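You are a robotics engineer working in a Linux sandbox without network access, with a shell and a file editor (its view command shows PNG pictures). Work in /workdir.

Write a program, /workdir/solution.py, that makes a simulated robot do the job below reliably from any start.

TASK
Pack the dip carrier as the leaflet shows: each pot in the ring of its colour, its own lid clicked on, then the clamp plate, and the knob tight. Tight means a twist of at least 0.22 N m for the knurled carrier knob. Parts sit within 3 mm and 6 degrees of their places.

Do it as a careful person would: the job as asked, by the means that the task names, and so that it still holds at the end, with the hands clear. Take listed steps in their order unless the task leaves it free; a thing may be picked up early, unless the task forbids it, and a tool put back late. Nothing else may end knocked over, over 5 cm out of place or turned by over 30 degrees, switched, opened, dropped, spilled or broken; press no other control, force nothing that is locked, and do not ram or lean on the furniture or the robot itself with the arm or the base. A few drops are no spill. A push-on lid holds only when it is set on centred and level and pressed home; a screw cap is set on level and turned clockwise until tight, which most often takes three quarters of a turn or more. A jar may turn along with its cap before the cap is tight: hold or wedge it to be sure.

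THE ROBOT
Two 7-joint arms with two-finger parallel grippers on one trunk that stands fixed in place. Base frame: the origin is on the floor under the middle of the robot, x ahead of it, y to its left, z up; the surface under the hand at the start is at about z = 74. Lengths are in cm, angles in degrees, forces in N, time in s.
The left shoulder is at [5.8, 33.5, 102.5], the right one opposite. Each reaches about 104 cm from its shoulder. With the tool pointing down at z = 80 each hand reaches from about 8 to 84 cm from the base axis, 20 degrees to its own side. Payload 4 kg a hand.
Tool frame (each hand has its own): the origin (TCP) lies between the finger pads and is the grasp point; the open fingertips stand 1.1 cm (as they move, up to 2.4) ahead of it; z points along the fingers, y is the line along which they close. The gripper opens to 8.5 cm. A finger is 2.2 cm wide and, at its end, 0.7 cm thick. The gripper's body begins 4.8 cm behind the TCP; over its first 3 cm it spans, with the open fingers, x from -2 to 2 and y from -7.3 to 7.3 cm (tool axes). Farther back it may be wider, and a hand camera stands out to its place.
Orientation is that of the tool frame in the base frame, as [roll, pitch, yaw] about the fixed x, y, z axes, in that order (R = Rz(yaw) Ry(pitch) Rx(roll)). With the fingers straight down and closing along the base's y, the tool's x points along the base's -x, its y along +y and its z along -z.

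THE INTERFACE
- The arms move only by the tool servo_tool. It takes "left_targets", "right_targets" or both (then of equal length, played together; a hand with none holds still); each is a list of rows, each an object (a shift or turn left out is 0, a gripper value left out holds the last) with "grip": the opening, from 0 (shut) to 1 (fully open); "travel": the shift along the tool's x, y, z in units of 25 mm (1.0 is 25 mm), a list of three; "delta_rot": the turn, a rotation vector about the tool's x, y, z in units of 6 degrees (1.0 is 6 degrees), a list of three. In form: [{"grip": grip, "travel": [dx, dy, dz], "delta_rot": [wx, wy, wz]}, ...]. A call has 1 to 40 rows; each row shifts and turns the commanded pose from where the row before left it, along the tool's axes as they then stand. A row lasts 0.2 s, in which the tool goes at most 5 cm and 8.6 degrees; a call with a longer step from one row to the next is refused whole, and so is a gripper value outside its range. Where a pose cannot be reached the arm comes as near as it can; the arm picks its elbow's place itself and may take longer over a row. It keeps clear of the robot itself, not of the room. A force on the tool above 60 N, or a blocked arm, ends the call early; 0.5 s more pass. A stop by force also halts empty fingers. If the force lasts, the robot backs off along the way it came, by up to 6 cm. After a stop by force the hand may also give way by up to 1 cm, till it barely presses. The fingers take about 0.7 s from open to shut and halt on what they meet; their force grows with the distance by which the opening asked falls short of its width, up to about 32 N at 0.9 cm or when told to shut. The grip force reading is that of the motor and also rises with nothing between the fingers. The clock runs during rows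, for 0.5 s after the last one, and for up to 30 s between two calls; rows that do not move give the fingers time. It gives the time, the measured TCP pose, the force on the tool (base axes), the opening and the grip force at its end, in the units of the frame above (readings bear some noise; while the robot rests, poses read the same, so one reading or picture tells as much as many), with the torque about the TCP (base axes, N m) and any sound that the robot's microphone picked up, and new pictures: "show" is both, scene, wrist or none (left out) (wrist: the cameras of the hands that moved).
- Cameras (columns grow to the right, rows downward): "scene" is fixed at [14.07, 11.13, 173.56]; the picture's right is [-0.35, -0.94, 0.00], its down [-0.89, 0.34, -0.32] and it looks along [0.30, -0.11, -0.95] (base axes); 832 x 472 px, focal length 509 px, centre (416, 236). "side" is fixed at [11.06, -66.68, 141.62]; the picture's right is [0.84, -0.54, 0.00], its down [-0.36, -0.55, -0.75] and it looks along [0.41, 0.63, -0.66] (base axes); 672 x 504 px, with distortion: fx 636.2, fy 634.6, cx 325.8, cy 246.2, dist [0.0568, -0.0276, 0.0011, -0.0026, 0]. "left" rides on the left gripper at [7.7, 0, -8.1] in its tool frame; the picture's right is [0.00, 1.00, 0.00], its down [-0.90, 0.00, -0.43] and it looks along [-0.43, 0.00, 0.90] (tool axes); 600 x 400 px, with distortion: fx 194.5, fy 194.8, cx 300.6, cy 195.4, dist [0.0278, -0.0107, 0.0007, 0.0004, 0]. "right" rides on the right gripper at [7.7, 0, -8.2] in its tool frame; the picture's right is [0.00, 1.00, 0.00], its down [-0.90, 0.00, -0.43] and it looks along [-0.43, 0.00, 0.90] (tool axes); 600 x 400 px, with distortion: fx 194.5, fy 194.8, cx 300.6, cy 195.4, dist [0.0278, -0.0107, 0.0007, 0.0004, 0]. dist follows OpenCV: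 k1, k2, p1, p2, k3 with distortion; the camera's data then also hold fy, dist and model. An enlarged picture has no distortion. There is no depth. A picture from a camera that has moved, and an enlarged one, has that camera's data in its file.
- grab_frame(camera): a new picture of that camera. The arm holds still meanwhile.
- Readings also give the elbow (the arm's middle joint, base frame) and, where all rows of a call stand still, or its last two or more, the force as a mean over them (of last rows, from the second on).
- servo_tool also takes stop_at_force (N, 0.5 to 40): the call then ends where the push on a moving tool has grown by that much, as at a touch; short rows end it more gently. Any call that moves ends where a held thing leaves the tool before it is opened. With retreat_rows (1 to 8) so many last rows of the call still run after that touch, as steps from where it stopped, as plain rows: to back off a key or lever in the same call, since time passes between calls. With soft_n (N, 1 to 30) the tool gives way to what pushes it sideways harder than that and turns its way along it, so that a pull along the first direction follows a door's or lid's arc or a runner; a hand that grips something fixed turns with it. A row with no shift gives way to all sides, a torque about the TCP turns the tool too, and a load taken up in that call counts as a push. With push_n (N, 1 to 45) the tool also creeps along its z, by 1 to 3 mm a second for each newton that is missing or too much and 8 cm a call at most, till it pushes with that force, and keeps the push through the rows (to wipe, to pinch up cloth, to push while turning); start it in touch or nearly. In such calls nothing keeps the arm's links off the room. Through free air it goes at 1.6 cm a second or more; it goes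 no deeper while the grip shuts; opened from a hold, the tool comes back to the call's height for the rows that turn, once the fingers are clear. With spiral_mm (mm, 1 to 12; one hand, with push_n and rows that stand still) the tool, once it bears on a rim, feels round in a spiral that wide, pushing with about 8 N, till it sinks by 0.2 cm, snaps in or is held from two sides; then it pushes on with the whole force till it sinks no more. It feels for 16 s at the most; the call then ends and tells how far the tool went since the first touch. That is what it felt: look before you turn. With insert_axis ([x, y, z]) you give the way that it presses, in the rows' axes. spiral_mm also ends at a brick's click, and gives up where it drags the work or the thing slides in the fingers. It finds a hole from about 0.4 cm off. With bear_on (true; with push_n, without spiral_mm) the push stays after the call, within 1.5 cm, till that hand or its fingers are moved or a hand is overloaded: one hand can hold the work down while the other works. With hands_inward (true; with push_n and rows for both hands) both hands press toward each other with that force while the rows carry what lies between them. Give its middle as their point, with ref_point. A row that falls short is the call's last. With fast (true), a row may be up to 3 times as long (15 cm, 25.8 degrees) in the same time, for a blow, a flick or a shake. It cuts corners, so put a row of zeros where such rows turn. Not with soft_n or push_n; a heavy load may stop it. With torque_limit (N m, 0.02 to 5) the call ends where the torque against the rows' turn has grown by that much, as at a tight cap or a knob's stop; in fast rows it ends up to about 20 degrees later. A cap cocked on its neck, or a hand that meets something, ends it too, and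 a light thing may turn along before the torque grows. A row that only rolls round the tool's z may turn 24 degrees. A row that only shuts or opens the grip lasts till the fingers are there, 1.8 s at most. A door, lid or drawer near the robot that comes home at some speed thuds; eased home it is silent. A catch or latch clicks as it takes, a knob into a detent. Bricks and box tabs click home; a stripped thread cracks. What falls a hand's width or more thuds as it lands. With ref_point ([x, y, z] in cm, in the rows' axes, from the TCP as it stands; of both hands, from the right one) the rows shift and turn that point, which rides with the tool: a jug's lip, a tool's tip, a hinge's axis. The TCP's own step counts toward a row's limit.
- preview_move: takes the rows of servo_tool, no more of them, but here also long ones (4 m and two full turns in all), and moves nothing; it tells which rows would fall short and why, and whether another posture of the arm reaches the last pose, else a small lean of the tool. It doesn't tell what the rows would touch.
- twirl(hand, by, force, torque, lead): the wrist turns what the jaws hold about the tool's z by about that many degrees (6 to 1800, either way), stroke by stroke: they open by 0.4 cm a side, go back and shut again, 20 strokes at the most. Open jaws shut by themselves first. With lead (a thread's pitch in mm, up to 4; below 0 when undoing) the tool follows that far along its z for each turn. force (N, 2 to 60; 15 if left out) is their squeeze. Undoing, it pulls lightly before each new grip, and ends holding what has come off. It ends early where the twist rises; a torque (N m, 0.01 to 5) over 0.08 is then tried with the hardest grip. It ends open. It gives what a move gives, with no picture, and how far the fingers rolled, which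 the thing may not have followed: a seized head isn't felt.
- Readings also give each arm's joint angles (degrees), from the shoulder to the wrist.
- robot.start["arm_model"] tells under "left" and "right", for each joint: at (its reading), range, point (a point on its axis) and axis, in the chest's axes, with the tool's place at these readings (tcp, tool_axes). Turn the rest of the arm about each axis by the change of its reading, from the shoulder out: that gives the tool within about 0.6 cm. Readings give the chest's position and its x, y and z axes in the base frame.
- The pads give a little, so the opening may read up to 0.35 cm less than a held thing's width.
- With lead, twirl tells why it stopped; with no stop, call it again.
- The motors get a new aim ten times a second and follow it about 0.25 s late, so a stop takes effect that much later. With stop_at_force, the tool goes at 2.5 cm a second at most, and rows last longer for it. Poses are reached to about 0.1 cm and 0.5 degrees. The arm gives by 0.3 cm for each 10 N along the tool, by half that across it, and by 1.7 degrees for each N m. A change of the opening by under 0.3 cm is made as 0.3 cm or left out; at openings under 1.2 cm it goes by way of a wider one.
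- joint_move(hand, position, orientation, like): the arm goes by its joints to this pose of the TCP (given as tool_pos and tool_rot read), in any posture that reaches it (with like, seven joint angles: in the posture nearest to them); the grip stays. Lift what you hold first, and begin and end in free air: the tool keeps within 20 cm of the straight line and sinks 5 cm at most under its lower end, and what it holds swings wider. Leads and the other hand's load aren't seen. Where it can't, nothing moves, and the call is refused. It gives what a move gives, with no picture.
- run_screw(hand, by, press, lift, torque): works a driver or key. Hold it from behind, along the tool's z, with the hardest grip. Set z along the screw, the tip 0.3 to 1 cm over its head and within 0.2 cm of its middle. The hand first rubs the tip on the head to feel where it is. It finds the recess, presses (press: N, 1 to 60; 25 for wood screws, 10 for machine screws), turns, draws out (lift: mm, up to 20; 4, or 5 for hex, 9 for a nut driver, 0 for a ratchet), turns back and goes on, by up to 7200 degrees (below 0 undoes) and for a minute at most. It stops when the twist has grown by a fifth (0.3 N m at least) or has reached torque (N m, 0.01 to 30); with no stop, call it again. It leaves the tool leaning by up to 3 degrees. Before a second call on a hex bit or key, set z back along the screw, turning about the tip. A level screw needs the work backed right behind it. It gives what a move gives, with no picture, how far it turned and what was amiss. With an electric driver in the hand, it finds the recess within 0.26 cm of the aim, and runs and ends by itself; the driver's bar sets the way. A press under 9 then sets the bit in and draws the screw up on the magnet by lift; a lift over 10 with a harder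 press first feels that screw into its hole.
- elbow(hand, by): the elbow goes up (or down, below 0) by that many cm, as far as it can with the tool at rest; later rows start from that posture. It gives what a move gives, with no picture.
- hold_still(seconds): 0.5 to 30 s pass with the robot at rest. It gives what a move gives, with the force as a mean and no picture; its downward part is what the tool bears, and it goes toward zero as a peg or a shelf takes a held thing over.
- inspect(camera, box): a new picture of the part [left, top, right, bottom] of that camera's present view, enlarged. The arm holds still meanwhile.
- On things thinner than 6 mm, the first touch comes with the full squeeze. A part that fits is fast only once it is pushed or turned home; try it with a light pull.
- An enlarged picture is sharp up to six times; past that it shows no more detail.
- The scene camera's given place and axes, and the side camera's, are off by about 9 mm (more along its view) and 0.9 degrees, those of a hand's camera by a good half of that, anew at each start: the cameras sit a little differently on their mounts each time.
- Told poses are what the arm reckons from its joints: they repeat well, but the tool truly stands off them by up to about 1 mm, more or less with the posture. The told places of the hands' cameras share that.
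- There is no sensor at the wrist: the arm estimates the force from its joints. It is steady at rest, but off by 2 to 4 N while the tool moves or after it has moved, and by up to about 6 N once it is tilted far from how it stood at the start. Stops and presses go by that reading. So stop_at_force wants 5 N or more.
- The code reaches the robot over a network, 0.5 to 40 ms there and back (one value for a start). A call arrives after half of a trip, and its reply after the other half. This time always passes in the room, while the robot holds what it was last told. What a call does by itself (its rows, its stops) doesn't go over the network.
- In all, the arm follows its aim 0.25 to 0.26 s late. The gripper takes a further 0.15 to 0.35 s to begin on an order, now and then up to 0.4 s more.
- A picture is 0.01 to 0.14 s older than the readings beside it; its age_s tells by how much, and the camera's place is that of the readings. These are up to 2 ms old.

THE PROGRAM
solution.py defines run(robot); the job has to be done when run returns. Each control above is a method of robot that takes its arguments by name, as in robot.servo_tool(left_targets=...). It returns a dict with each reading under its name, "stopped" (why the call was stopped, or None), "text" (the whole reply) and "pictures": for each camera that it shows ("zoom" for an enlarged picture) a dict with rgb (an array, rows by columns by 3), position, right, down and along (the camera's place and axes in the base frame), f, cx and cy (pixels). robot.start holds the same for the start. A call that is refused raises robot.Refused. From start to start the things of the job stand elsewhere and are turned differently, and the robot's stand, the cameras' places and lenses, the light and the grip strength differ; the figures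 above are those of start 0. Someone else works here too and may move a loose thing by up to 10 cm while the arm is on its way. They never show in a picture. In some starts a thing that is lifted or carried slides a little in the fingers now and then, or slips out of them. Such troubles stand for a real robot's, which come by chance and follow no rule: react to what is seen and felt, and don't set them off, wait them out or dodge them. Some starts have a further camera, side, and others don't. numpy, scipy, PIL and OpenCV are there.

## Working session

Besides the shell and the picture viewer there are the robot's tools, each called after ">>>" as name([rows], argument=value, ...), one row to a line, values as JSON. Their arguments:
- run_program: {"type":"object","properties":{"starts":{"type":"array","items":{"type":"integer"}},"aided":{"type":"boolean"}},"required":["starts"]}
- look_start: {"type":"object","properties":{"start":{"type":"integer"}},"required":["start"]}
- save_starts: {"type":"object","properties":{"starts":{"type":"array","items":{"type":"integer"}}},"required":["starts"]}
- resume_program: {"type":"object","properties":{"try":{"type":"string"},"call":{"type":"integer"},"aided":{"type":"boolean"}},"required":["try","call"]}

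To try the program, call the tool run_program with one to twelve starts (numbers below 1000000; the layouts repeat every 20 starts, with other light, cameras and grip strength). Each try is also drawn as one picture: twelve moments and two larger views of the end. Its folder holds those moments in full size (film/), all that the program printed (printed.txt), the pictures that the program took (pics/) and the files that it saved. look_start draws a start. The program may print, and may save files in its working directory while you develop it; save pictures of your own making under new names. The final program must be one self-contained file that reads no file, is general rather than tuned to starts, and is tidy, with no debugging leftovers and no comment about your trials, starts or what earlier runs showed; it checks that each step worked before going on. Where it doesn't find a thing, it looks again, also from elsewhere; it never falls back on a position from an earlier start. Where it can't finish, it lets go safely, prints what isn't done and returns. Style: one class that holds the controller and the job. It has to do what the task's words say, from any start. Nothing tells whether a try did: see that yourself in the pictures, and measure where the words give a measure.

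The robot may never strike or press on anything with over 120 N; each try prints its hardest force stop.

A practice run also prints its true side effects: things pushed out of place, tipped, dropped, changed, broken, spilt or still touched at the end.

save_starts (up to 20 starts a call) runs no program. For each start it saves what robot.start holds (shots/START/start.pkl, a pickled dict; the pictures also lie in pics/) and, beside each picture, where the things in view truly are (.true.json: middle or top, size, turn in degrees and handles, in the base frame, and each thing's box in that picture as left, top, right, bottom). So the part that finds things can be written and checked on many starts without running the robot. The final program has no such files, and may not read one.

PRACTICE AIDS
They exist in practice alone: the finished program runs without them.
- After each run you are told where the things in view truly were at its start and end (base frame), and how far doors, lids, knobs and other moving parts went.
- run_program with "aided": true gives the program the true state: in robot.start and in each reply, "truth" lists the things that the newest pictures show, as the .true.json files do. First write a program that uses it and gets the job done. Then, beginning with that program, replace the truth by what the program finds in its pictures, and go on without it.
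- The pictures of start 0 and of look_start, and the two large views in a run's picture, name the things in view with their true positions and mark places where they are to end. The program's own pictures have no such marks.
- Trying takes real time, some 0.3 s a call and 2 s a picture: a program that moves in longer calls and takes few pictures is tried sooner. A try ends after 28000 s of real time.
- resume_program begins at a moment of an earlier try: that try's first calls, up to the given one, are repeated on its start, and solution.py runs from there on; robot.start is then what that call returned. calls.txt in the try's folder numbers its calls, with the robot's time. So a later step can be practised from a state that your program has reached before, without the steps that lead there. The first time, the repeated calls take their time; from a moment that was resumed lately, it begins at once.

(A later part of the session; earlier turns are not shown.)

>>> run_program(starts=[201,214,205,203,206,217,208,210,211,219])

```text
start 201: the program ran to its end; ended at 753 s after 408 calls; force stops 0; side effects: none; picture: runs/023_start201/film.png
truly, at the start (base frame, cm): slate dip carrier middle [52.6, 1.1, 78.5], turned -91.0 degrees; red dip pot middle [37.0, -14.6, 76.6], turned -132.0 degrees; yellow dip pot middle [52.9, 19.0, 76.8], turned 86.0 degrees; green dip pot middle [41.8, 19.0, 76.8], turned 90.0 degrees; blue dip pot middle [60.8, -36.2, 76.8], turned 48.0 degrees; white dip pot middle [43.4, 28.2, 76.8], turned -46.0 degrees; clamp plate middle [61.6, -18.5, 75.6], turned 90.0 degrees; red dip lid middle [59.8, 19.0, 75.3], turned 90.0 degrees; yellow dip lid middle [50.0, -17.0, 75.3], turned 90.0 degrees; green dip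 lid middle [59.7, 31.7, 75.3], turned 8.0 degrees; blue dip lid middle [50.8, 28.0, 75.3], turned 90.0 degrees; white dip lid middle [39.1, -28.6, 75.3], turned 168.0 degrees; knurled carrier knob middle [47.3, -34.7, 76.0], turned 67.0 degrees; dip lid board middle [52.8, -24.0, 74.4], turned -90.0 degrees; dip pot board middle [52.8, 26.0, 74.4], turned -90.0 degrees
truly, at the end (base frame, cm): slate dip carrier middle [52.6, 1.1, 78.5], turned -91.0 degrees; red dip pot middle [45.8, 1.2, 77.6], turned -167.0 degrees; yellow dip pot middle [50.3, -5.3, 77.6], turned 80.0 degrees; green dip pot middle [58.0, -3.1, 77.6], turned 59.0 degrees; blue dip pot middle [58.2, 4.8, 77.6], turned -15.0 degrees; white dip pot middle [50.7, 7.7, 77.6], turned -80.0 degrees; clamp plate middle [52.7, 1.1, 80.7], turned 112.0 degrees; red dip lid middle [45.9, 1.2, 79.3], turned 28.0 degrees; yellow dip lid middle [50.3, -5.3, 79.3], turned 103.0 degrees; green dip lid middle [58.0, -3.1, 79.3], turned -37.0 degrees; blue dip lid middle [58.2, 4.8, 79.3], turned 68.0 degrees; white dip lid middle [50.7, 7.7, 79.3], turned 167.0 degrees; knurled carrier knob middle [52.6, 1.1, 82.8], turned 8.0 degrees; dip pot board middle [52.8, 26.0, 74.4], turned -90.0 degrees; dip lid board middle [52.8, -24.0, 74.4], turned -90.0 degrees
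the carrier is packed
twists 5 5 S20 S31 S42 S62 S48 S32 S28 pops 3 3 calls 408 pics 66 sim 753.1 real 1269

start 214: the program ran to its end; ended at 789 s after 432 calls; force stops 0; side effects: none; picture: runs/023_start214/film.png
truly, at the start (base frame, cm): slate dip carrier middle [54.2, 5.6, 78.5], turned -89.0 degrees; red dip pot middle [69.0, -24.3, 76.5], turned 163.0 degrees; yellow dip pot middle [50.7, 24.4, 76.8], turned 128.0 degrees; green dip pot middle [43.7, 23.1, 76.8], turned 88.0 degrees; blue dip pot middle [51.8, -28.1, 76.8], turned -14.0 degrees; white dip pot middle [41.2, 30.0, 76.8], turned 159.0 degrees; clamp plate middle [61.6, -13.5, 75.6], turned 90.0 degrees; red dip lid middle [59.1, 23.7, 75.3], turned 90.0 degrees; yellow dip lid middle [50.0, -12.0, 75.3], turned 90.0 degrees; green dip lid middle [59.2, 32.7, 75.3], turned 90.0 degrees; blue dip lid middle [50.2, 32.8, 75.3], turned 90.0 degrees; white dip lid middle [43.3, -29.0, 75.3], turned -105.0 degrees; knurled carrier knob middle [64.0, -32.7, 75.5], turned 16.0 degrees; dip pot board middle [52.2, 30.8, 74.4], turned -90.0 degrees; dip lid board middle [52.8, -19.0, 74.4], turned -90.0 degrees
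truly, at the end (base frame, cm): slate dip carrier middle [54.2, 5.6, 78.5], turned -89.0 degrees; red dip pot middle [47.5, 5.5, 77.6], turned 179.0 degrees; yellow dip pot middle [52.2, -0.8, 77.6], turned 115.0 degrees; green dip pot middle [59.8, 1.7, 77.6], turned 49.0 degrees; blue dip pot middle [59.7, 9.7, 77.6], turned -84.0 degrees; white dip pot middle [52.1, 12.1, 77.6], turned 139.0 degrees; clamp plate middle [54.2, 5.7, 80.7], turned 109.0 degrees; red dip lid middle [47.5, 5.5, 79.3], turned 24.0 degrees; yellow dip lid middle [52.2, -0.8, 79.3], turned 99.0 degrees; green dip lid middle [59.8, 1.7, 79.4], turned 155.0 degrees; blue dip lid middle [59.7, 9.7, 79.3], turned 49.0 degrees; white dip lid middle [52.1, 12.1, 79.3], turned -104.0 degrees; knurled carrier knob middle [54.2, 5.6, 82.8], turned -18.0 degrees; dip pot board middle [52.2, 30.8, 74.4], turned -90.0 degrees; dip lid board middle [52.8, -19.0, 74.4], turned -90.0 degrees
the carrier is packed
twists -6 -7 8 S15 S21 S20 S23 S24 S44 S27 S33 S10 pops 3 3 calls 432 pics 66 sim 789.1 real 1311

start 205: the program ran to its end; ended at 768 s after 418 calls; force stops 0; side effects: none; picture: runs/023_start205/film.png
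truly, at the start (base frame, cm): slate dip carrier middle [45.5, 1.0, 78.5], turned -89.0 degrees; red dip pot middle [28.8, -16.4, 76.8], turned -144.0 degrees; yellow dip pot middle [42.1, 18.5, 76.8], turned -90.0 degrees; green dip pot middle [32.1, 22.7, 76.8], turned 166.0 degrees; blue dip pot middle [37.9, -33.0, 76.8], turned 4.0 degrees; white dip pot middle [30.8, 32.0, 76.8], turned -106.0 degrees; clamp plate middle [51.9, -18.3, 75.6], turned 90.0 degrees; red dip lid middle [49.8, 20.0, 75.3], turned 91.0 degrees; yellow dip lid middle [38.4, -14.0, 75.3], turned 1.0 degrees; green dip lid middle [50.3, 32.0, 75.3], turned 28.0 degrees; blue dip lid middle [40.8, 28.0, 75.3], turned -168.0 degrees; white dip lid middle [52.9, -41.9, 74.5], turned 69.0 degrees; knurled carrier knob middle [53.1, -29.4, 76.0], turned 175.0 degrees; dip lid board middle [43.1, -23.8, 74.4], turned -90.0 degrees; dip pot board middle [42.6, 26.8, 74.4], turned -89.0 degrees; dip carrier leaflet middle [73.6, 1.0, 87.3], turned -84.0 degrees
truly, at the end (base frame, cm): slate dip carrier middle [45.5, 1.0, 78.5], turned -89.0 degrees; red dip pot middle [38.8, 0.8, 77.6], turned -134.0 degrees; yellow dip pot middle [43.7, -5.5, 77.6], turned -113.0 degrees; green dip pot middle [51.2, -3.0, 77.6], turned 131.0 degrees; blue dip pot middle [51.0, 5.0, 77.6], turned -58.0 degrees; white dip pot middle [43.4, 7.5, 77.6], turned -131.0 degrees; clamp plate middle [45.6, 0.9, 80.7], turned 108.0 degrees; red dip lid middle [38.8, 0.8, 79.3], turned 33.0 degrees; yellow dip lid middle [43.7, -5.5, 79.3], turned 13.0 degrees; green dip lid middle [51.2, -3.0, 79.3], turned 26.0 degrees; blue dip lid middle [51.0, 5.0, 79.3], turned 169.0 degrees; white dip lid middle [43.4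, 7.5, 79.3], turned 90.0 degrees; knurled carrier knob middle [45.5, 1.0, 82.8], turned 106.0 degrees; dip pot board middle [42.6, 26.8, 74.4], turned -89.0 degrees; dip lid board middle [43.1, -23.8, 74.4], turned -90.0 degrees; tea towel middle [71.7, 51.9, 76.2], its own corners [[73.0, 65.5, 74.1], [65.9, 51.3, 74.1], [79.4, 40.5, 74.1], [73.9, 48.9, 79.4]], 19% lying open
the carrier is packed
twists -2 5 S36 S19 S59 S18 S47 S15 pops 3 3 calls 418 pics 73 sim 768.1 real 1306

start 203: the program ran to its end; ended at 746 s after 406 calls; force stops 0; side effects: none; picture: runs/023_start203/film.png
truly, at the start (base frame, cm): slate dip carrier middle [42.8, 1.0, 78.5], turned -90.0 degrees; red dip pot middle [28.9, -13.3, 76.8], turned 11.0 degrees; yellow dip pot middle [42.7, 15.4, 76.8], turned 85.0 degrees; green dip pot middle [31.8, 19.0, 76.8], turned 90.0 degrees; blue dip pot middle [32.8, -35.1, 76.8], turned 125.0 degrees; white dip pot middle [31.8, 26.1, 76.8], turned -61.0 degrees; clamp plate middle [51.6, -18.5, 75.6], turned 90.0 degrees; red dip lid middle [52.3, 18.3, 75.3], turned 57.0 degrees; yellow dip lid middle [40.0, -17.0, 75.3], turned 90.0 degrees; green dip lid middle [49.8, 28.0, 75.3], turned 90.0 degrees; blue dip lid middle [40.8, 28.0, 75.3], turned 90.0 degrees; white dip lid middle [24.0, -21.4, 74.5], turned -176.0 degrees; knurled carrier knob middle [53.1, -27.4, 76.0], turned 175.0 degrees; dip lid board middle [42.8, -24.0, 74.4], turned -90.0 degrees; dip pot board middle [42.8, 26.0, 74.4], turned -90.0 degrees; dip carrier leaflet middle [71.3, -2.8, 87.3], turned -85.0 degrees
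truly, at the end (base frame, cm): slate dip carrier middle [42.8, 1.0, 78.5], turned -90.0 degrees; red dip pot middle [36.0, 0.9, 77.6], turned 18.0 degrees; yellow dip pot middle [40.8, -5.4, 77.6], turned 62.0 degrees; green dip pot middle [48.3, -3.0, 77.6], turned 61.0 degrees; blue dip pot middle [48.3, 4.9, 77.6], turned -178.0 degrees; white dip pot middle [40.8, 7.6, 77.6], turned -76.0 degrees; clamp plate middle [42.8, 1.0, 80.7], turned 109.0 degrees; red dip lid middle [36.0, 0.9, 79.3], turned -3.0 degrees; yellow dip lid middle [40.8, -5.3, 79.4], turned 103.0 degrees; green dip lid middle [48.3, -3.0, 79.3], turned 164.0 degrees; blue dip lid middle [48.3, 4.9, 79.3], turned 71.0 degrees; white dip lid middle [40.8, 7.6, 79.4], turned -94.0 degrees; knurled carrier knob middle [42.8, 1.0, 82.8], turned 125.0 degrees; dip pot board middle [42.8, 26.0, 74.4], turned -90.0 degrees; dip lid board middle [42.8, -24.0, 74.4], turned -90.0 degrees; tea towel middle [71.7, 51.9, 76.2], its own corners [[73.0, 65.5, 74.1], [65.9, 51.3, 74.1], [79.4, 40.5, 74.1], [73.9, 48.9, 79.4]], 19% lying open
the carrier is packed
twists 2 S17 S53 S34 S14 S30 pops 3 3 calls 406 pics 66 sim 746.2 real 1261

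start 206: the program ran to its end; ended at 750 s after 404 calls; force stops 0; side effects: none; picture: runs/023_start206/film.png
truly, at the start (base frame, cm): slate dip carrier middle [45.9, -3.6, 78.5], turned -92.0 degrees; red dip pot middle [31.7, -20.0, 76.5], turned -78.0 degrees; yellow dip pot middle [45.6, 15.5, 76.8], turned 93.0 degrees; green dip pot middle [36.6, 15.1, 76.8], turned 93.0 degrees; blue dip pot middle [51.3, -33.0, 76.8], turned -178.0 degrees; white dip pot middle [36.2, 24.1, 76.8], turned 93.0 degrees; clamp plate middle [56.6, -23.5, 75.6], turned 90.0 degrees; red dip lid middle [54.6, 15.9, 75.3], turned 93.0 degrees; yellow dip lid middle [61.5, -34.3, 75.3], turned -89.0 degrees; green dip lid middle [54.2, 24.9, 75.3], turned 93.0 degrees; blue dip lid middle [43.2, 23.6, 75.3], turned -160.0 degrees; white dip lid middle [43.6, -34.7, 75.3], turned -86.0 degrees; knurled carrier knob middle [56.8, -40.4, 76.0], turned -1.0 degrees; dip lid board middle [47.8, -29.0, 74.4], turned -90.0 degrees; dip pot board middle [47.3, 22.6, 74.4], turned -87.0 degrees; dip carrier leaflet middle [76.8, 1.4, 87.3], turned -85.0 degrees
truly, at the end (base frame, cm): slate dip carrier middle [45.8, -3.6, 78.5], turned -91.0 degrees; red dip pot middle [39.1, -3.5, 77.6], turned -112.0 degrees; yellow dip pot middle [43.6, -10.0, 77.6], turned 68.0 degrees; green dip pot middle [51.3, -7.8, 77.6], turned 70.0 degrees; blue dip pot middle [51.5, 0.2, 77.6], turned 116.0 degrees; white dip pot middle [44.0, 2.9, 77.6], turned 95.0 degrees; clamp plate middle [45.8, -3.6, 80.7], turned 116.0 degrees; red dip lid middle [39.1, -3.5, 79.3], turned 64.0 degrees; yellow dip lid middle [43.6, -9.9, 79.3], turned -50.0 degrees; green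 dip lid middle [51.3, -7.8, 79.4], turned 103.0 degrees; blue dip lid middle [51.5, 0.2, 79.3], turned 179.0 degrees; white dip lid middle [44.0, 2.9, 79.3], turned -12.0 degrees; knurled carrier knob middle [45.8, -3.6, 82.8], turned -51.0 degrees; dip lid board middle [47.8, -29.0, 74.4], turned -90.0 degrees; dip pot board middle [47.3, 22.6, 74.4], turned -87.0 degrees
the carrier is packed
twists 1 S-5 S31 S37 S19 S30 pops 3 3 calls 404 pics 66 sim 750.2 real 1248

start 217: the program ran to its end; ended at 1189 s after 666 calls; force stops 0; side effects: none; picture: runs/023_start217/film.png
truly, at the start (base frame, cm): slate dip carrier middle [47.8, -4.0, 78.5], turned -90.0 degrees; red dip pot middle [31.7, -23.4, 76.5], turned -27.0 degrees; yellow dip pot middle [44.4, 14.0, 76.8], turned -125.0 degrees; green dip pot middle [36.2, 13.9, 76.8], turned 89.0 degrees; blue dip pot middle [48.5, -34.8, 76.8], turned 36.0 degrees; white dip pot middle [36.3, 22.9, 76.8], turned 89.0 degrees; clamp plate middle [56.8, -24.5, 75.6], turned 88.0 degrees; red dip lid middle [54.2, 13.6, 75.3], turned 89.0 degrees; yellow dip lid middle [45.2, -22.6, 75.3], turned 88.0 degrees; green dip lid middle [54.3, 22.6, 75.3], turned 89.0 degrees; blue dip lid middle [46.4, 24.3, 75.3], turned 58.0 degrees; white dip lid middle [52.2, -42.6, 75.3], turned -5.0 degrees; knurled carrier knob middle [38.6, -39.5, 76.0], turned -73.0 degrees; dip pot board middle [47.3, 20.7, 74.4], turned -91.0 degrees; dip lid board middle [47.8, -29.7, 74.4], turned -92.0 degrees
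truly, at the end (base frame, cm): slate dip carrier middle [47.9, -4.0, 78.5], turned -91.0 degrees; red dip pot middle [41.1, -4.0, 77.6], turned -51.0 degrees; yellow dip pot middle [45.8, -10.4, 77.6], turned -146.0 degrees; green dip pot middle [53.3, -8.1, 77.6], turned 67.0 degrees; blue dip pot middle [53.5, -0.1, 77.6], turned -21.0 degrees; white dip pot middle [45.9, 2.4, 77.6], turned 76.0 degrees; clamp plate middle [47.9, -4.0, 80.7], turned 113.0 degrees; red dip lid middle [41.1, -4.0, 79.3], turned 65.0 degrees; yellow dip lid middle [45.8, -10.4, 79.3], turned 102.0 degrees; green dip lid middle [53.2, -8.1, 79.3], turned 77.0 degrees; blue dip lid middle [53.5, -0.1, 79.3], turned 40.0 degrees; white dip lid middle [45.9, 2.4, 79.3], turned 16.0 degrees; knurled carrier knob middle [47.9, -4.0, 82.8], turned -134.0 degrees; dip lid board middle [47.8, -29.7, 74.4], turned -92.0 degrees; dip pot board middle [47.3, 20.7, 74.4], turned -91.0 degrees
knob: it didn't get tight
the carrier is packed
twists 15 S28 11 S39 S0 -12 S34 S21 S31 S8 S21 S-10 S0 4 S21 S11 S-9 13 S-21 S-27 S10 19 S13 S6 S-19 -21 S8 S16 S28 S4 -5 pops 1 1 calls 666 pics 72 sim 1189.0 real 2194

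start 208: the program ran to its end; ended at 760 s after 409 calls; force stops 0; side effects: none; picture: runs/023_start208/film.png
truly, at the start (base frame, cm): slate dip carrier middle [42.0, 6.1, 78.5], turned -90.0 degrees; red dip pot middle [27.2, -9.3, 76.6], turned 125.0 degrees; yellow dip pot middle [42.7, 22.4, 76.8], turned -64.0 degrees; green dip pot middle [32.4, 23.5, 76.8], turned 90.0 degrees; blue dip pot middle [24.0, -26.6, 76.0], turned 96.0 degrees; white dip pot middle [32.3, 32.5, 76.8], turned 90.0 degrees; clamp plate middle [52.0, -13.7, 75.6], turned 89.0 degrees; red dip lid middle [51.7, 22.0, 75.3], turned -15.0 degrees; yellow dip lid middle [40.7, -10.3, 75.3], turned -104.0 degrees; green dip lid middle [50.6, 35.9, 75.3], turned -13.0 degrees; blue dip lid middle [41.3, 32.5, 75.3], turned 90.0 degrees; white dip lid middle [43.9, -26.9, 75.3], turned -154.0 degrees; knurled carrier knob middle [51.1, -29.6, 76.0], turned 124.0 degrees; dip lid board middle [43.1, -19.1, 74.4], turned -91.0 degrees; dip carrier leaflet middle [71.7, -3.4, 87.3], turned -88.0 degrees; dip pot board middle [43.3, 30.5, 74.4], turned -90.0 degrees
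truly, at the end (base frame, cm): slate dip carrier middle [42.0, 6.1, 78.5], turned -90.0 degrees; red dip pot middle [35.3, 6.2, 77.6], turned -80.0 degrees; yellow dip pot middle [40.0, -0.3, 77.6], turned -93.0 degrees; green dip pot middle [47.6, 2.1, 77.6], turned 14.0 degrees; blue dip pot middle [47.6, 10.0, 77.6], turned 85.0 degrees; white dip pot middle [40.0, 12.7, 77.6], turned 61.0 degrees; clamp plate middle [42.1, 6.1, 80.7], turned 113.0 degrees; red dip lid middle [35.3, 6.2, 79.3], turned -81.0 degrees; yellow dip lid middle [40.0, -0.3, 79.3], turned -100.0 degrees; green dip lid middle [47.6, 2.1, 79.3], turned 48.0 degrees; blue dip lid middle [47.6, 10.0, 79.4], turned 62.0 degrees; white dip lid middle [40.0, 12.7, 79.3], turned -157.0 degrees; knurled carrier knob middle [42.0, 6.1, 82.8], turned 76.0 degrees; dip pot board middle [43.3, 30.5, 74.4], turned -90.0 degrees; dip lid board middle [43.1, -19.1, 74.4], turned -91.0 degrees; tea towel middle [71.7, 56.9, 76.2], its own corners [[73.0, 70.5, 74.1], [65.9, 56.3, 74.1], [79.4, 45.5, 74.1], [74.0, 53.9, 79.4]], 19% lying open
the carrier is packed
twists 4 S21 S3 S57 S26 S51 S26 pops 4 4 calls 409 pics 70 sim 760.1 real 1260

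start 210: the program ran to its end; ended at 761 s after 424 calls; force stops 0; side effects: none; picture: runs/023_start210/film.png
truly, at the start (base frame, cm): slate dip carrier middle [52.8, 1.0, 78.5], turned -90.0 degrees; red dip pot middle [39.0, -17.5, 76.8], turned -8.0 degrees; yellow dip pot middle [48.1, 17.0, 76.8], turned 87.0 degrees; green dip pot middle [41.8, 19.0, 76.8], turned 90.0 degrees; blue dip pot middle [35.4, -25.4, 76.0], turned -3.0 degrees; white dip pot middle [41.3, 30.6, 76.8], turned -108.0 degrees; clamp plate middle [61.6, -18.5, 75.6], turned 90.0 degrees; red dip lid middle [61.3, 16.3, 75.3], turned 178.0 degrees; yellow dip lid middle [50.0, -17.0, 75.3], turned 90.0 degrees; green dip lid middle [59.8, 28.0, 75.3], turned 90.0 degrees; blue dip lid middle [50.8, 28.0, 75.3], turned 90.0 degrees; white dip lid middle [51.5, -33.2, 75.3], turned 111.0 degrees; knurled carrier knob middle [43.3, -32.5, 76.0], turned 40.0 degrees; dip pot board middle [52.8, 26.0, 74.4], turned -90.0 degrees; dip lid board middle [52.8, -24.0, 74.4], turned -90.0 degrees
truly, at the end (base frame, cm): slate dip carrier middle [52.8, 1.0, 78.5], turned -90.0 degrees; red dip pot middle [46.1, 1.0, 77.6], turned 7.0 degrees; yellow dip pot middle [50.8, -5.4, 77.6], turned 103.0 degrees; green dip pot middle [58.4, -3.0, 77.6], turned 59.0 degrees; blue dip pot middle [58.4, 5.0, 77.6], turned -19.0 degrees; white dip pot middle [50.8, 7.5, 77.6], turned -74.0 degrees; clamp plate middle [52.8, 0.9, 80.7], turned 106.0 degrees; red dip lid middle [46.1, 0.9, 79.3], turned 157.0 degrees; yellow dip lid middle [50.8, -5.4, 79.3], turned 102.0 degrees; green dip lid middle [58.4, -3.0, 79.4], turned 49.0 degrees; blue dip lid middle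 [58.4, 5.0, 79.3], turned 67.0 degrees; white dip lid middle [50.8, 7.4, 79.4], turned 111.0 degrees; knurled carrier knob middle [52.8, 1.0, 82.8], turned -20.0 degrees; dip pot board middle [52.8, 26.0, 74.4], turned -90.0 degrees; dip lid board middle [52.9, -24.0, 74.4], turned -90.0 degrees
the carrier is packed
twists -4 S17 S27 S25 S46 S24 S38 S48 pops 3 3 calls 424 pics 72 sim 761.1 real 1250

start 211: the program ran to its end; ended at 978 s after 535 calls; force stops 0; side effects: none; picture: runs/023_start211/film.png
truly, at the start (base frame, cm): slate dip carrier middle [54.2, 5.9, 78.5], turned -91.0 degrees; red dip pot middle [39.0, -10.6, 76.8], turned -25.0 degrees; yellow dip pot middle [52.7, 21.7, 76.8], turned -104.0 degrees; green dip pot middle [41.8, 24.0, 76.8], turned 90.0 degrees; blue dip pot middle [62.9, -31.5, 76.8], turned 19.0 degrees; white dip pot middle [43.4, 31.1, 76.8], turned 109.0 degrees; clamp plate middle [61.8, -14.5, 75.6], turned 90.0 degrees; red dip lid middle [60.1, 21.5, 75.3], turned -177.0 degrees; yellow dip lid middle [51.0, -11.0, 75.3], turned -25.0 degrees; green dip lid middle [60.2, 31.6, 75.3], turned 76.0 degrees; blue dip lid middle [51.8, 36.3, 75.3], turned -53.0 degrees; white dip lid middle [42.0, -28.5, 75.3], turned 66.0 degrees; knurled carrier knob middle [41.6, -20.0, 76.0], turned 81.0 degrees; dip pot board middle [52.8, 31.0, 74.4], turned -90.0 degrees; dip lid board middle [52.9, -19.9, 74.4], turned -90.0 degrees; dip carrier leaflet middle [83.0, 15.9, 87.3], turned -99.0 degrees
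truly, at the end (base frame, cm): slate dip carrier middle [54.2, 5.9, 78.5], turned -92.0 degrees; red dip pot middle [47.5, 6.1, 77.6], turned -17.0 degrees; yellow dip pot middle [52.0, -0.4, 77.6], turned -114.0 degrees; green dip pot middle [59.5, 1.7, 77.6], turned 46.0 degrees; blue dip pot middle [59.9, 9.7, 77.6], turned -30.0 degrees; white dip pot middle [52.4, 12.5, 77.6], turned 87.0 degrees; clamp plate middle [54.2, 6.0, 80.7], turned 110.0 degrees; red dip lid middle [47.5, 6.1, 79.3], turned 156.0 degrees; yellow dip lid middle [52.0, -0.4, 79.3], turned -16.0 degrees; green dip lid middle [59.5, 1.7, 79.3], turned 25.0 degrees; blue dip lid middle [59.8, 9.6, 79.3], turned -54.0 degrees; white dip lid middle [52.4, 12.4, 79.3], turned 58.0 degrees; knurled carrier knob middle [54.2, 5.9, 82.8], turned -14.0 degrees; dip pot board middle [52.8, 31.0, 74.4], turned -90.0 degrees; dip lid board middle [52.9, -19.9, 74.4], turned -90.0 degrees
the carrier is packed
twists 2 S23 S31 S38 S32 23 S16 24 S-4 S18 S13 26 S33 6 S-14 S-16 S15 -20 S18 -12 46 S7 S-1 31 S31 S0 S32 S24 16 S23 S32 pops 24 24 calls 535 pics 66 sim 978.4 real 1801

start 219: the program ran to its end; ended at 771 s after 420 calls; force stops 0; side effects: none; picture: runs/023_start219/film.png
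truly, at the start (base frame, cm): slate dip carrier middle [52.8, -9.0, 78.5], turned -90.0 degrees; red dip pot middle [37.6, -27.0, 76.8], turned -179.0 degrees; yellow dip pot middle [50.5, 9.8, 76.8], turned 89.0 degrees; green dip pot middle [42.5, 12.8, 76.8], turned 94.0 degrees; blue dip pot middle [43.1, -38.3, 76.8], turned -171.0 degrees; white dip pot middle [41.7, 19.0, 76.8], turned 89.0 degrees; clamp plate middle [57.9, -28.3, 75.6], turned 94.0 degrees; red dip lid middle [62.2, 10.4, 75.3], turned 154.0 degrees; yellow dip lid middle [46.6, -25.9, 75.3], turned 73.0 degrees; green dip lid middle [58.4, 20.0, 75.3], turned 111.0 degrees; blue dip lid middle [50.7, 18.8, 75.3], turned 89.0 degrees; white dip lid middle [50.3, -41.7, 75.3], turned -168.0 degrees; knurled carrier knob middle [57.4, -38.6, 76.0], turned -180.0 degrees; dip lid board middle [49.5, -34.4, 74.4], turned -86.0 degrees; dip pot board middle [52.6, 16.8, 74.4], turned -91.0 degrees
truly, at the end (base frame, cm): slate dip carrier middle [52.8, -9.0, 78.5], turned -90.0 degrees; red dip pot middle [46.0, -9.1, 77.6], turned -159.0 degrees; yellow dip pot middle [50.8, -15.4, 77.6], turned 70.0 degrees; green dip pot middle [58.4, -12.9, 77.6], turned 58.0 degrees; blue dip pot middle [58.3, -5.1, 77.6], turned 134.0 degrees; white dip pot middle [50.8, -2.5, 77.6], turned 78.0 degrees; clamp plate middle [52.8, -8.9, 80.7], turned 116.0 degrees; red dip lid middle [46.1, -9.1, 79.3], turned 100.0 degrees; yellow dip lid middle [50.8, -15.4, 79.3], turned 90.0 degrees; green dip lid middle [58.4, -12.9, 79.3], turned -167.0 degrees; blue dip lid middle [58.3, -5.1, 79.3], turned 77.0 degrees; white dip lid middle [50.8, -2.5, 79.3], turned -141.0 degrees; knurled carrier knob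 middle [52.8, -9.0, 82.8], turned 117.0 degrees; dip lid board middle [49.5, -34.4, 74.4], turned -86.0 degrees; dip pot board middle [52.6, 16.8, 74.4], turned -91.0 degrees
the carrier is packed
twists 10 S3 S21 S19 S17 S10 S26 S13 S26 S41 pops 0 0 calls 420 pics 67 sim 771.4 real 1288
```

```bash
cd /workdir; grep -E "STROKE|^>|^!!" runs/023_start217/log.txt | sed -n '/pack (.knob/,$p' | cut -c1-150 | head -120
```

```text
> pack ('knob', None) (after call 299)
> on_seat ('knob', None) (after call 299)
> carry (after call 309)
> sight (after call 311)
> tighten (after call 322)
  STROKE 216 0.02 False 
  STROKE 216 -0.03 False 
  STROKE 216 -0.21 False 
  STROKE 216 -0.02 False 
  STROKE 216 0.03 False 
  STROKE 216 -0.11 False 
  STROKE 216 0.07 False 
  STROKE 216 0.06 False 
  STROKE 216 -0.06 False 
  STROKE 216 0.15 False 
  STROKE 216 0.28 True 
  STROKE 42 0.11 False 
  STROKE 216 0.39 True 
  STROKE 42 -0.01 True 
  STROKE 42 -0.12 False 
  STROKE 216 0.34 True 
  STROKE 42 0.21 True popsnap
  STROKE 42 0.31 True popsnap
  STROKE 42 0.08 True popsnap
  STROKE 42 0.21 True popsnap
  STROKE 42 -0.10 True popsnap
  STROKE 42 0.00 True popsnap
  STROKE 42 0.05 False popsnap
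  STROKE 216 0.21 True popsnap
  STROKE 42 0.11 True popsnap
  STROKE 42 -0.09 True popsnap
  STROKE 42 0.13 False popsnap
  STROKE 216 -0.21 True popsnap
  STROKE 42 -0.28 True popsnap
  STROKE 42 0.10 True popsnap
  STROKE 42 0.19 False popsnap
  STROKE 216 0.13 True popsnap
  STROKE 42 0.06 True popsnap
  STROKE 42 -0.19 True popsnap
  STROKE 42 -0.21 False popsnap
  STROKE 216 0.08 True popsnap
  STROKE 42 0.16 True popsnap
  STROKE 42 0.28 True popsnap
  STROKE 42 0.04 True popsnap
  STROKE 42 -0.05 False popsnap
  STROKE 216 -0.21 True popsnap
  STROKE 42 0.20 True popsnap
  STROKE 42 -0.41 True popsnap
  STROKE 42 0.25 True popsnap
  STROKE 42 0.32 True popsnap
!! tighten: it didn't get tight
!! pack: it didn't get tight
> put_back (after call 547)
> find_carrier (after call 547)
> pack ('knob', None) (after call 559)
> on_seat ('knob', None) (after call 559)
> tighten (after call 561)
  STROKE 216 -0.01 True 
  STROKE 42 0.18 False popsnap
  STROKE 216 0.06 True popsnap
  STROKE 42 0.41 True popsnap
  STROKE 42 -0.05 True popsnap
  STROKE 42 0.03 True popsnap
  STROKE 42 0.26 False popsnap
  STROKE 216 -0.11 True popsnap
  STROKE 42 0.14 True popsnap
  STROKE 42 0.25 True popsnap
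  STROKE 42 0.18 True popsnap
  STROKE 42 0.18 True popsnap
  STROKE 42 0.43 False popsnap
  STROKE 216 0.19 True popsnap
  STROKE 42 0.40 True popsnap
  STROKE 42 0.22 False popsnap
  STROKE 216 0.07 True popsnap
  STROKE 42 0.21 True popsnap
  STROKE 42 0.30 True popsnap
  STROKE 42 0.49 True popsnap
> press_lids_again (after call 663)
> on_seat ('knob', None) (after call 663)
> put_back (after call 665)
```

```bash
cd /workdir; sed -n '/> tighten/,$p' runs/023_start217/log.txt | sed -n '40,110p' | cut -c1-260
```

```text
    #355 servo r n28 {'torque_limit': 0.32}  t 666.4 [47.8, -4.0, 84.6] [-179.8, 0.2, -56.5] F [2.1, -0.9, 0.5] Mz -0.26 w 3.4 J [45, 39, 17, 91, -14, 52, -80] [ 0.06 -0.02 -0.01]  
    #356 servo r n4   t 667.8 [47.8, -4.0, 84.6] [-179.8, 0.2, -68.6] F [-0.8, -0.6, -1.1] Mz 0.09 w 3.4 J [48, 40, 22, 91, -17, 53, -89] [ 0.06 -0.02 -0.01]  
    #357 servo r n1  g0.54 t 670.1 [47.78, -3.99, 84.48] [-179.9, 0.2, -68.6] F [-0.9, -0.6, 2.3] Mz 0.02 w 4.55 J [48, 40, 22, 91, -18, 52, -89] [ 0.04 -0.01 -0.13]  
  STROKE 216 0.07 False 
    #358 servo r n31   t 676.8 [47.77, -3.99, 84.65] [-179.9, 0.0, 147.7] F [-0.2, -1.9, 3.4] Mz -0.14 w 4.55 J [14, 44, -36, 89, 30, 56, 89] [ 0.03 -0.01 -0.04]  
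    #359 servo r n1  g0.00 t 678.4 [47.78, -3.96, 84.66] [-179.9, 0.0, 147.7] F [0.0, -0.4, 3.1] Mz -0.11 w 3.4 J [14, 44, -36, 89, 30, 56, 89] [ 0.04  0.02 -0.03]  
    #360 servo r n28 {'torque_limit': 0.32}  t 685.3 [47.8, -3.97, 84.57] [179.8, 0.1, -56.6] F [0.4, 0.1, 1.2] Mz -0.18 w 3.4 J [46, 40, 18, 90, -14, 53, -79] [ 0.06  0.01 -0.04]  
    #361 servo r n4   t 686.7 [47.8, -3.97, 84.56] [179.8, 0.1, -68.5] F [-2.2, 0.1, -0.2] Mz -0.01 w 3.4 J [47, 40, 21, 90, -17, 53, -89] [ 0.06  0.01 -0.05]  
    #362 servo r n1  g0.54 t 688.5 [47.81, -3.98, 84.63] [179.7, 0.1, -68.5] F [-1.5, -1.4, 2.1] Mz -0.07 w 4.55 J [47, 40, 21, 90, -17, 53, -89] [ 0.07 -0.    0.02]  
  STROKE 216 0.06 False 
    #363 servo r n31   t 695.3 [47.73, -3.95, 84.64] [-179.9, 0.1, 147.8] F [-1.9, -0.1, 1.9] Mz -0.14 w 4.55 J [14, 45, -36, 89, 30, 56, 89] [-0.01  0.03 -0.05]  
    #364 servo r n1  g0.00 t 696.4 [47.75, -3.92, 84.65] [180.0, 0.1, 147.8] F [-1.5, 1.1, 2.3] Mz -0.11 w 3.37 J [14, 44, -36, 89, 30, 56, 89] [ 0.01  0.06 -0.04]  
    #365 servo r n28 {'torque_limit': 0.32}  t 703.7 [47.8, -3.97, 84.58] [179.9, 0.2, -56.6] F [0.4, 0.9, 0.7] Mz 0.0 w 3.37 J [45, 39, 17, 90, -14, 52, -80] [ 0.06  0.01 -0.03]  
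    #366 servo r n4   t 705.0 [47.8, -3.97, 84.58] [179.9, 0.2, -68.3] F [-0.3, -1.6, 0.4] Mz -0.25 w 3.37 J [47, 40, 20, 90, -16, 53, -89] [ 0.06  0.01 -0.03]  
    #367 servo r n1  g0.54 t 706.9 [47.78, -3.97, 84.66] [179.8, 0.2, -68.8] F [-1.0, -0.6, 2.6] Mz -0.19 w 4.64 J [47, 40, 21, 90, -17, 53, -90] [0.04 0.01 0.05]  
  STROKE 216 -0.06 False 
    #368 servo r n31   t 713.6 [47.74, -3.92, 84.61] [-179.8, 0.4, 148.3] F [-0.8, -1.7, 1.7] Mz -0.03 w 4.64 J [14, 45, -37, 89, 31, 57, 89] [ 0.    0.06 -0.08]  
    #369 servo r n1  g0.00 t 715.3 [47.74, -3.93, 84.64] [-179.8, 0.4, 148.2] F [-0.9, -2.0, 2.1] Mz -0.12 w 3.31 J [14, 45, -37, 89, 31, 57, 89] [ 0.    0.05 -0.05]  
    #370 servo r n28 {'torque_limit': 0.32}  t 722.5 [47.79, -3.97, 84.56] [179.9, -0.2, -55.6] F [0.5, 0.5, -1.5] Mz -0.1 w 3.31 J [45, 39, 17, 90, -13, 52, -79] [ 0.05  0.01 -0.05]  
    #371 servo r n4   t 723.9 [47.79, -3.97, 84.56] [179.9, -0.2, -67.6] F [0.8, -0.8, -1.7] Mz 0.15 w 3.31 J [47, 40, 20, 90, -16, 53, -89] [ 0.05  0.01 -0.05]  
    #372 servo r n1  g0.54 t 725.8 [47.77, -3.99, 84.65] [179.9, -0.2, -67.6] F [-0.2, 0.3, 2.3] Mz 0.0 w 4.61 J [47, 40, 20, 90, -16, 53, -89] [ 0.03 -0.01  0.04]  
  STROKE 216 0.15 False 
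    #373 servo r n31   t 732.5 [47.74, -3.98, 84.68] [-179.8, 0.4, 148.3] F [-1.2, -0.9, 2.1] Mz 0.04 w 4.61 J [14, 44, -36, 89, 30, 57, 89] [ 0.   -0.   -0.01]  
    #374 servo r n1  g0.00 t 733.8 [47.76, -3.94, 84.68] [-179.9, 0.4, 148.3] F [-1.3, -0.7, 3.7] Mz -0.12 w 3.37 J [14, 44, -36, 89, 30, 56, 89] [ 0.02  0.04 -0.01]  
    #375 servo r n28 {'torque_limit': 0.32}  t 737.8 [47.78, -3.96, 84.65] [179.8, 0.0, 80.1] F [0.2, 0.6, 2.1] Mz -0.22 w 3.37 J [24, 40, -18, 90, 15, 52, 33] [0.04 0.02 0.04] stopped in row 10 (right hand): the torque grew by the amount asked; t 
    #376 servo r n4   t 739.2 [47.79, -3.95, 84.65] [179.9, 0.0, 69.0] F [0.0, -0.8, 3.0] Mz 0.23 w 3.28 J [25, 40, -16, 90, 13, 52, 24] [0.05 0.03 0.04]  
    #377 servo r n1  g0.54 t 740.3 [47.79, -3.95, 84.64] [179.9, 0.0, 68.5] F [-1.1, -1.6, 2.6] Mz -0.05 w 4.61 J [25, 40, -15, 90, 13, 52, 23] [0.05 0.03 0.03]  
  STROKE 216 0.28 True 
    #378 servo r n3   t 741.4 [47.75, -3.9, 84.62] [179.9, 0.1, 61.8] F [-0.6, -0.4, 0.9] Mz -0.09 w 4.61 J [26, 40, -14, 90, 11, 52, 18] [ 0.01  0.08 -0.01]  
    #379 servo r n1  g0.00 t 743.0 [47.79, -3.92, 84.64] [179.8, 0.1, 61.9] F [1.5, -1.2, 1.6] Mz -0.22 w 3.37 J [26, 40, -14, 90, 11, 52, 18] [0.05 0.06 0.01]  
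    #380 servo r n5 {'torque_limit': 0.32}  t 745.0 [47.72, -3.99, 84.62] [180.0, 0.0, 32.0] F [0.3, -1.5, 1.7] Mz -0.12 w 3.37 J [31, 39, -6, 90, 5, 51, -6] [-0.02 -0.01  0.01]  
    #381 servo r n4   t 746.3 [47.73, -3.98, 84.62] [-180.0, 0.1, 20.1] F [-1.4, -1.7, 5.0] Mz 0.23 w 3.37 J [33, 39, -3, 90, 2, 51, -16] [-0.01 -0.    0.01]  
    #382 servo r n1  g0.54 t 747.4 [47.73, -3.98, 84.63] [180.0, 0.0, 19.6] F [-1.5, -0.3, 3.4] Mz 0.12 w 4.64 J [33, 39, -2, 90, 2, 51, -17] [-0.01 -0.    0.02]  
  STROKE 42 0.11 False 
    #383 servo r n20   t 752.0 [47.74, -3.98, 84.65] [-179.8, 0.0, 148.7] F [-0.4, 0.1, 1.5] Mz -0.04 w 4.64 J [14, 45, -36, 89, 30, 57, 90] [ 0.   -0.   -0.04]  
    #384 servo r n1  g0.00 t 753.1 [47.79, -3.94, 84.69] [-179.9, 0.1, 148.6] F [0.6, -0.5, 2.5] Mz 0.02 w 3.37 J [14, 45, -36, 89, 30, 57, 90] [0.05 0.04 0.  ]  
    #385 servo r n28 {'torque_limit': 0.32}  t 754.2 [47.77, -3.93, 84.67] [-179.9, 0.1, 140.4] F [0.5, -0.8, 2.0] Mz -0.16 w 3.37 J [15, 44, -34, 89, 28, 56, 83] [0.03 0.05 0.06] stopped in row 3 (right hand): the torque grew by the amount asked; th 
    #386 servo r n4   t 755.5 [47.61, -3.74, 84.63] [-180.0, 0.2, 129.1] F [1.8, 2.8, 2.5] Mz 0.2 w 3.4 J [16, 43, -31, 89, 26, 55, 73] [-0.13  0.24  0.02]  
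    #387 servo r n1  g0.54 t 756.6 [47.65, -3.92, 84.61] [179.9, 0.2, 128.6] F [-1.2, -1.2, 2.7] Mz -0.19 w 4.55 J [16, 43, -31, 89, 26, 55, 73] [-0.09  0.06 -0.  ]  
  STROKE 216 0.39 True 
    #388 servo r n11   t 759.4 [47.66, -3.91, 84.58] [-179.8, 0.0, 61.3] F [-2.4, -3.8, 3.0] Mz -0.2 w 4.55 J [26, 40, -14, 90, 11, 52, 18] [-0.08  0.07 -0.05]  
    #389 servo r n1  g0.00 t 761.0 [47.77, -3.94, 84.57] [-180.0, -0.2, 61.2] F [1.5, -2.0, 3.0] Mz 0.09 w 3.4 J [26, 40, -14, 90, 11, 52, 17] [ 0.03  0.04 -0.06]  
    #390 servo r n5 {'torque_limit': 0.32}  t 762.2 [47.75, -3.96, 84.57] [179.9, -0.1, 49.2] F [-1.1, -1.8, 4.2] Mz -0.01 w 3.37 J [28, 39, -10, 90, 9, 51, 7] [ 0.01  0.02 -0.04] stopped in row 3 (right hand): the torque grew by the amount asked; th 
    #391 servo r n4   t 764.3 [47.74, -3.96, 84.56] [180.0, 0.0, 38.2] F [0.0, -1.3, -1.1] Mz -0.11 w 3.4 J [30, 39, -8, 90, 6, 51, -2] [ 0.    0.02 -0.05]  
    #392 servo r n1  g0.54 t 766.2 [47.77, -3.95, 84.61] [-180.0, 0.0, 37.7] F [-0.2, -1.2, 2.8] Mz -0.1 w 4.55 J [30, 39, -7, 90, 6, 51, -2] [ 0.03  0.03 -0.  ]  
  STROKE 42 -0.01 True 
    #393 servo r n6   t 767.9 [47.77, -3.96, 84.66] [179.9, -0.1, 61.7] F [-0.2, -0.9, 1.8] Mz -0.14 w 4.55 J [26, 40, -14, 90, 11, 52, 18] [0.03 0.02 0.03]  
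    #394 servo r n1  g0.00 t 769.8 [47.76, -3.96, 84.67] [179.9, -0.2, 61.6] F [0.4, -1.1, 1.4] Mz 0.07 w 3.4 J [26, 40, -14, 90, 11, 52, 18] [0.02 0.02 0.04]  
    #395 servo r n5 {'torque_limit': 0.32}  t 771.7 [47.72, -3.99, 84.65] [-179.9, -0.1, 32.4] F [-0.8, 0.5, 1.8] Mz 0.14 w 3.4 J [31, 39, -6, 90, 5, 51, -6] [-0.02 -0.01  0.04]  
    #396 servo r n4   t 773.0 [47.71, -3.98, 84.63] [-179.8, -0.2, 20.0] F [-0.2, -1.6, 4.2] Mz -0.2 w 3.31 J [33, 39, -3, 90, 2, 51, -16] [-0.03 -0.    0.02]  
    #397 servo r n1  g0.54 t 774.3 [47.71, -3.98, 84.63] [-179.8, -0.2, 20.0] F [0.2, -1.7, 3.7] Mz -0.08 w 4.61 J [33, 39, -3, 90, 2, 51, -16] [-0.03 -0.    0.02]  
  STROKE 42 -0.12 False 
    #398 servo r n20   t 778.9 [47.73, -4.04, 84.56] [-179.9, 0.2, 147.4] F [-1.2, 0.0, 2.0] Mz -0.01 w 4.61 J [14, 44, -36, 89, 30, 56, 88] [-0.01 -0.06 -0.13]  
    #399 servo r n1  g0.00 t 781.2 [47.78, -3.96, 84.55] [180.0, 0.3, 147.3] F [-0.2, 0.5, 2.4] Mz 0.0 w 3.37 J [14, 45, -36, 89, 30, 56, 88] [ 0.04  0.02 -0.14]  
    #400 servo r n28 {'torque_limit': 0.32}  t 782.4 [47.74, -3.92, 84.58] [-179.9, 0.1, 137.2] F [-1.3, -4.6, 2.1] Mz -0.1 w 3.37 J [15, 44, -34, 89, 28, 56, 80] [ 0.    0.06 -0.03] stopped in row 3 (right hand): the torque grew by the amount asked; th 
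    #401 servo r n4   t 783.7 [47.65, -3.78, 84.57] [-179.8, 0.2, 125.6] F [-1.3, 3.0, 3.1] Mz 0.15 w 3.4 J [17, 43, -31, 89, 25, 55, 70] [-0.09  0.2  -0.04]  
    #402 servo r n1  g0.54 t 785.6 [47.64, -3.93, 84.48] [-179.8, 0.2, 125.6] F [-0.8, -1.5, 2.6] Mz -0.19 w 4.55 J [17, 43, -31, 89, 25, 55, 70] [-0.1   0.05 -0.13]  
  STROKE 216 0.34 True 
    #403 servo r n11   t 788.3 [47.66, -3.86, 84.53] [179.8, 0.2, 61.4] F [-1.7, 0.4, 1.9] Mz -0.21 w 4.61 J [27, 40, -14, 90, 12, 52, 17] [-0.08  0.12 -0.1 ]  
    #404 servo r n1  g0.00 t 790.1 [47.78, -3.92, 84.57] [179.7, 0.2, 61.4] F [1.2, -2.5, 4.1] Mz -0.14 w 3.4 J [26, 40, -14, 90, 12, 52, 17] [ 0.04  0.06 -0.06]  {'heard': 'pop'}
    #405 servo r n5 {'torque_limit': 0.32}  t 791.8 [47.78, -3.93, 84.56] [179.7, -0.1, 45.7] F [-1.1, 1.1, 3.2] Mz -0.02 w 3.37 J [29, 39, -10, 90, 8, 51, 4] [ 0.04  0.05 -0.05] stopped in row 4 (right hand): the torque grew by the amount asked; th {'heard': 
    #406 servo r n4   t 793.1 [47.74, -3.97, 84.55] [179.9, 0.1, 34.2] F [0.0, -0.7, -1.1] Mz 0.09 w 3.4 J [31, 39, -7, 90, 6, 51, -5] [ 0.    0.01 -0.06]  
    #407 servo r n1  g0.54 t 794.6 [47.74, -3.96, 84.56] [180.0, 0.1, 34.1] F [-0.7, 0.2, 1.4] Mz -0.12 w 4.61 J [31, 39, -7, 90, 5, 51, -5] [ 0.    0.02 -0.05]  
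  STROKE 42 0.21 True popsnap
    #408 servo r n6   t 796.4 [47.75, -3.94, 84.62] [179.8, 0.0, 61.3] F [0.0, 0.0, 1.1] Mz -0.13 w 4.61 J [26, 40, -14, 90, 12, 52, 17] [ 0.01  0.04 -0.01]  
    #409 servo r n1  g0.00 t 797.7 [47.78, -3.97, 84.64] [179.9, 0.0, 61.4] F [-0.4, 0.1, 2.1] Mz 0.06 w 3.4 J [26, 40, -14, 90, 12, 52, 17] [0.04 0.01 0.01]  
    #410 servo r n5 {'torque_limit': 0.32}  t 799.5 [47.77, -3.98, 84.63] [-180.0, 0.1, 43.9] F [-1.9, 0.5, 3.3] Mz -0.22 w 3.37 J [29, 39, -9, 90, 8, 52, 3] [ 0.03 -0.    0.02] stopped in row 5 (right hand): the torque grew by the amount asked; th 
    #411 servo r n4   t 800.8 [47.78, -3.97, 84.61] [-179.9, 0.1, 32.6] F [-2.3, 0.2, 4.1] Mz 0.15 w 3.4 J [31, 39, -6, 90, 5, 52, -6] [ 0.04  0.01 -0.  ]  
    #412 servo r n1  g0.54 t 801.9 [47.78, -3.97, 84.62] [-179.9, 0.1, 32.0] F [-1.3, 0.4, 3.4] Mz -0.16 w 4.61 J [31, 39, -6, 90, 5, 52, -7] [0.04 0.01 0.01]  
  STROKE 42 0.31 True popsnap
    #413 servo r n6   t 803.7 [47.79, -3.99, 84.59] [-180.0, 0.1, 61.2] F [-2.5, 0.0, 2.9] Mz -0.26 w 4.61 J [26, 40, -14, 90, 11, 52, 17] [ 0.05 -0.01 -0.04]  
```

```bash
cd /workdir; grep -l "twirl" *.py; grep -l "hold_still" *.py; ls runs | awk -F_ '{print $1}' | uniq -c | tr '\n' ' '; for f in $(grep -l "twirl\|hold_still" e*.py p*.py r*.py f*.py 2>/dev/null); do echo "--- $f"; tail -40 $f; done | head -200
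```

```text
ctl_v1.py
t4.py
t5.py
e11.py
t2.py
t4.py
t5.py
      1 002       1 003       1 004       1 005       1 006       6 007       1 008       1 009       1 010       1 011       1 012       1 013       1 014       6 015       7 016      12 017       2 018      12 019       3 020       3 021       4 022      10 023 --- e11.py
def MAIN(p):
    p.hand='left'; p.park(); p.hand='right'
    pos=np.array([54.2,5.6,90.]); p.travel(pos,attitude(65))
    def m(): return p.reading('moment')
    for k in range(3):
        out=[]
        for _ in range(5):
            r=p.call('hold_still',seconds=0.5); out.append(m()[2])
        for _ in range(3):
            r=p.call('hold_still',seconds=4); out.append(m()[2])
        for _ in range(3):
            p.play([STILL]*8); out.append(m()[2])
        p.grip(3); out.append(m()[2]); p.grip(6); out.append(m()[2])
        print(out)
        p.play(p.rows_to([pos],turn(UP*-12)@p.aim()[1])+[STILL]*2)
    print(r['text'])
    for sign in (-1,1):
        out=[]
        for k in range(12):
            p.play(p.rows_to([pos],turn(UP*sign*6)@p.aim()[1])+[STILL]*2); out.append(m()[2])
        print(sign,out)
    out=[]
    for k in range(12):
        p.play(p.rows_to([pos+[0,0.1*(k%2),0]])+[STILL]*2); out.append(m()[2])
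    print('shift',out)
```

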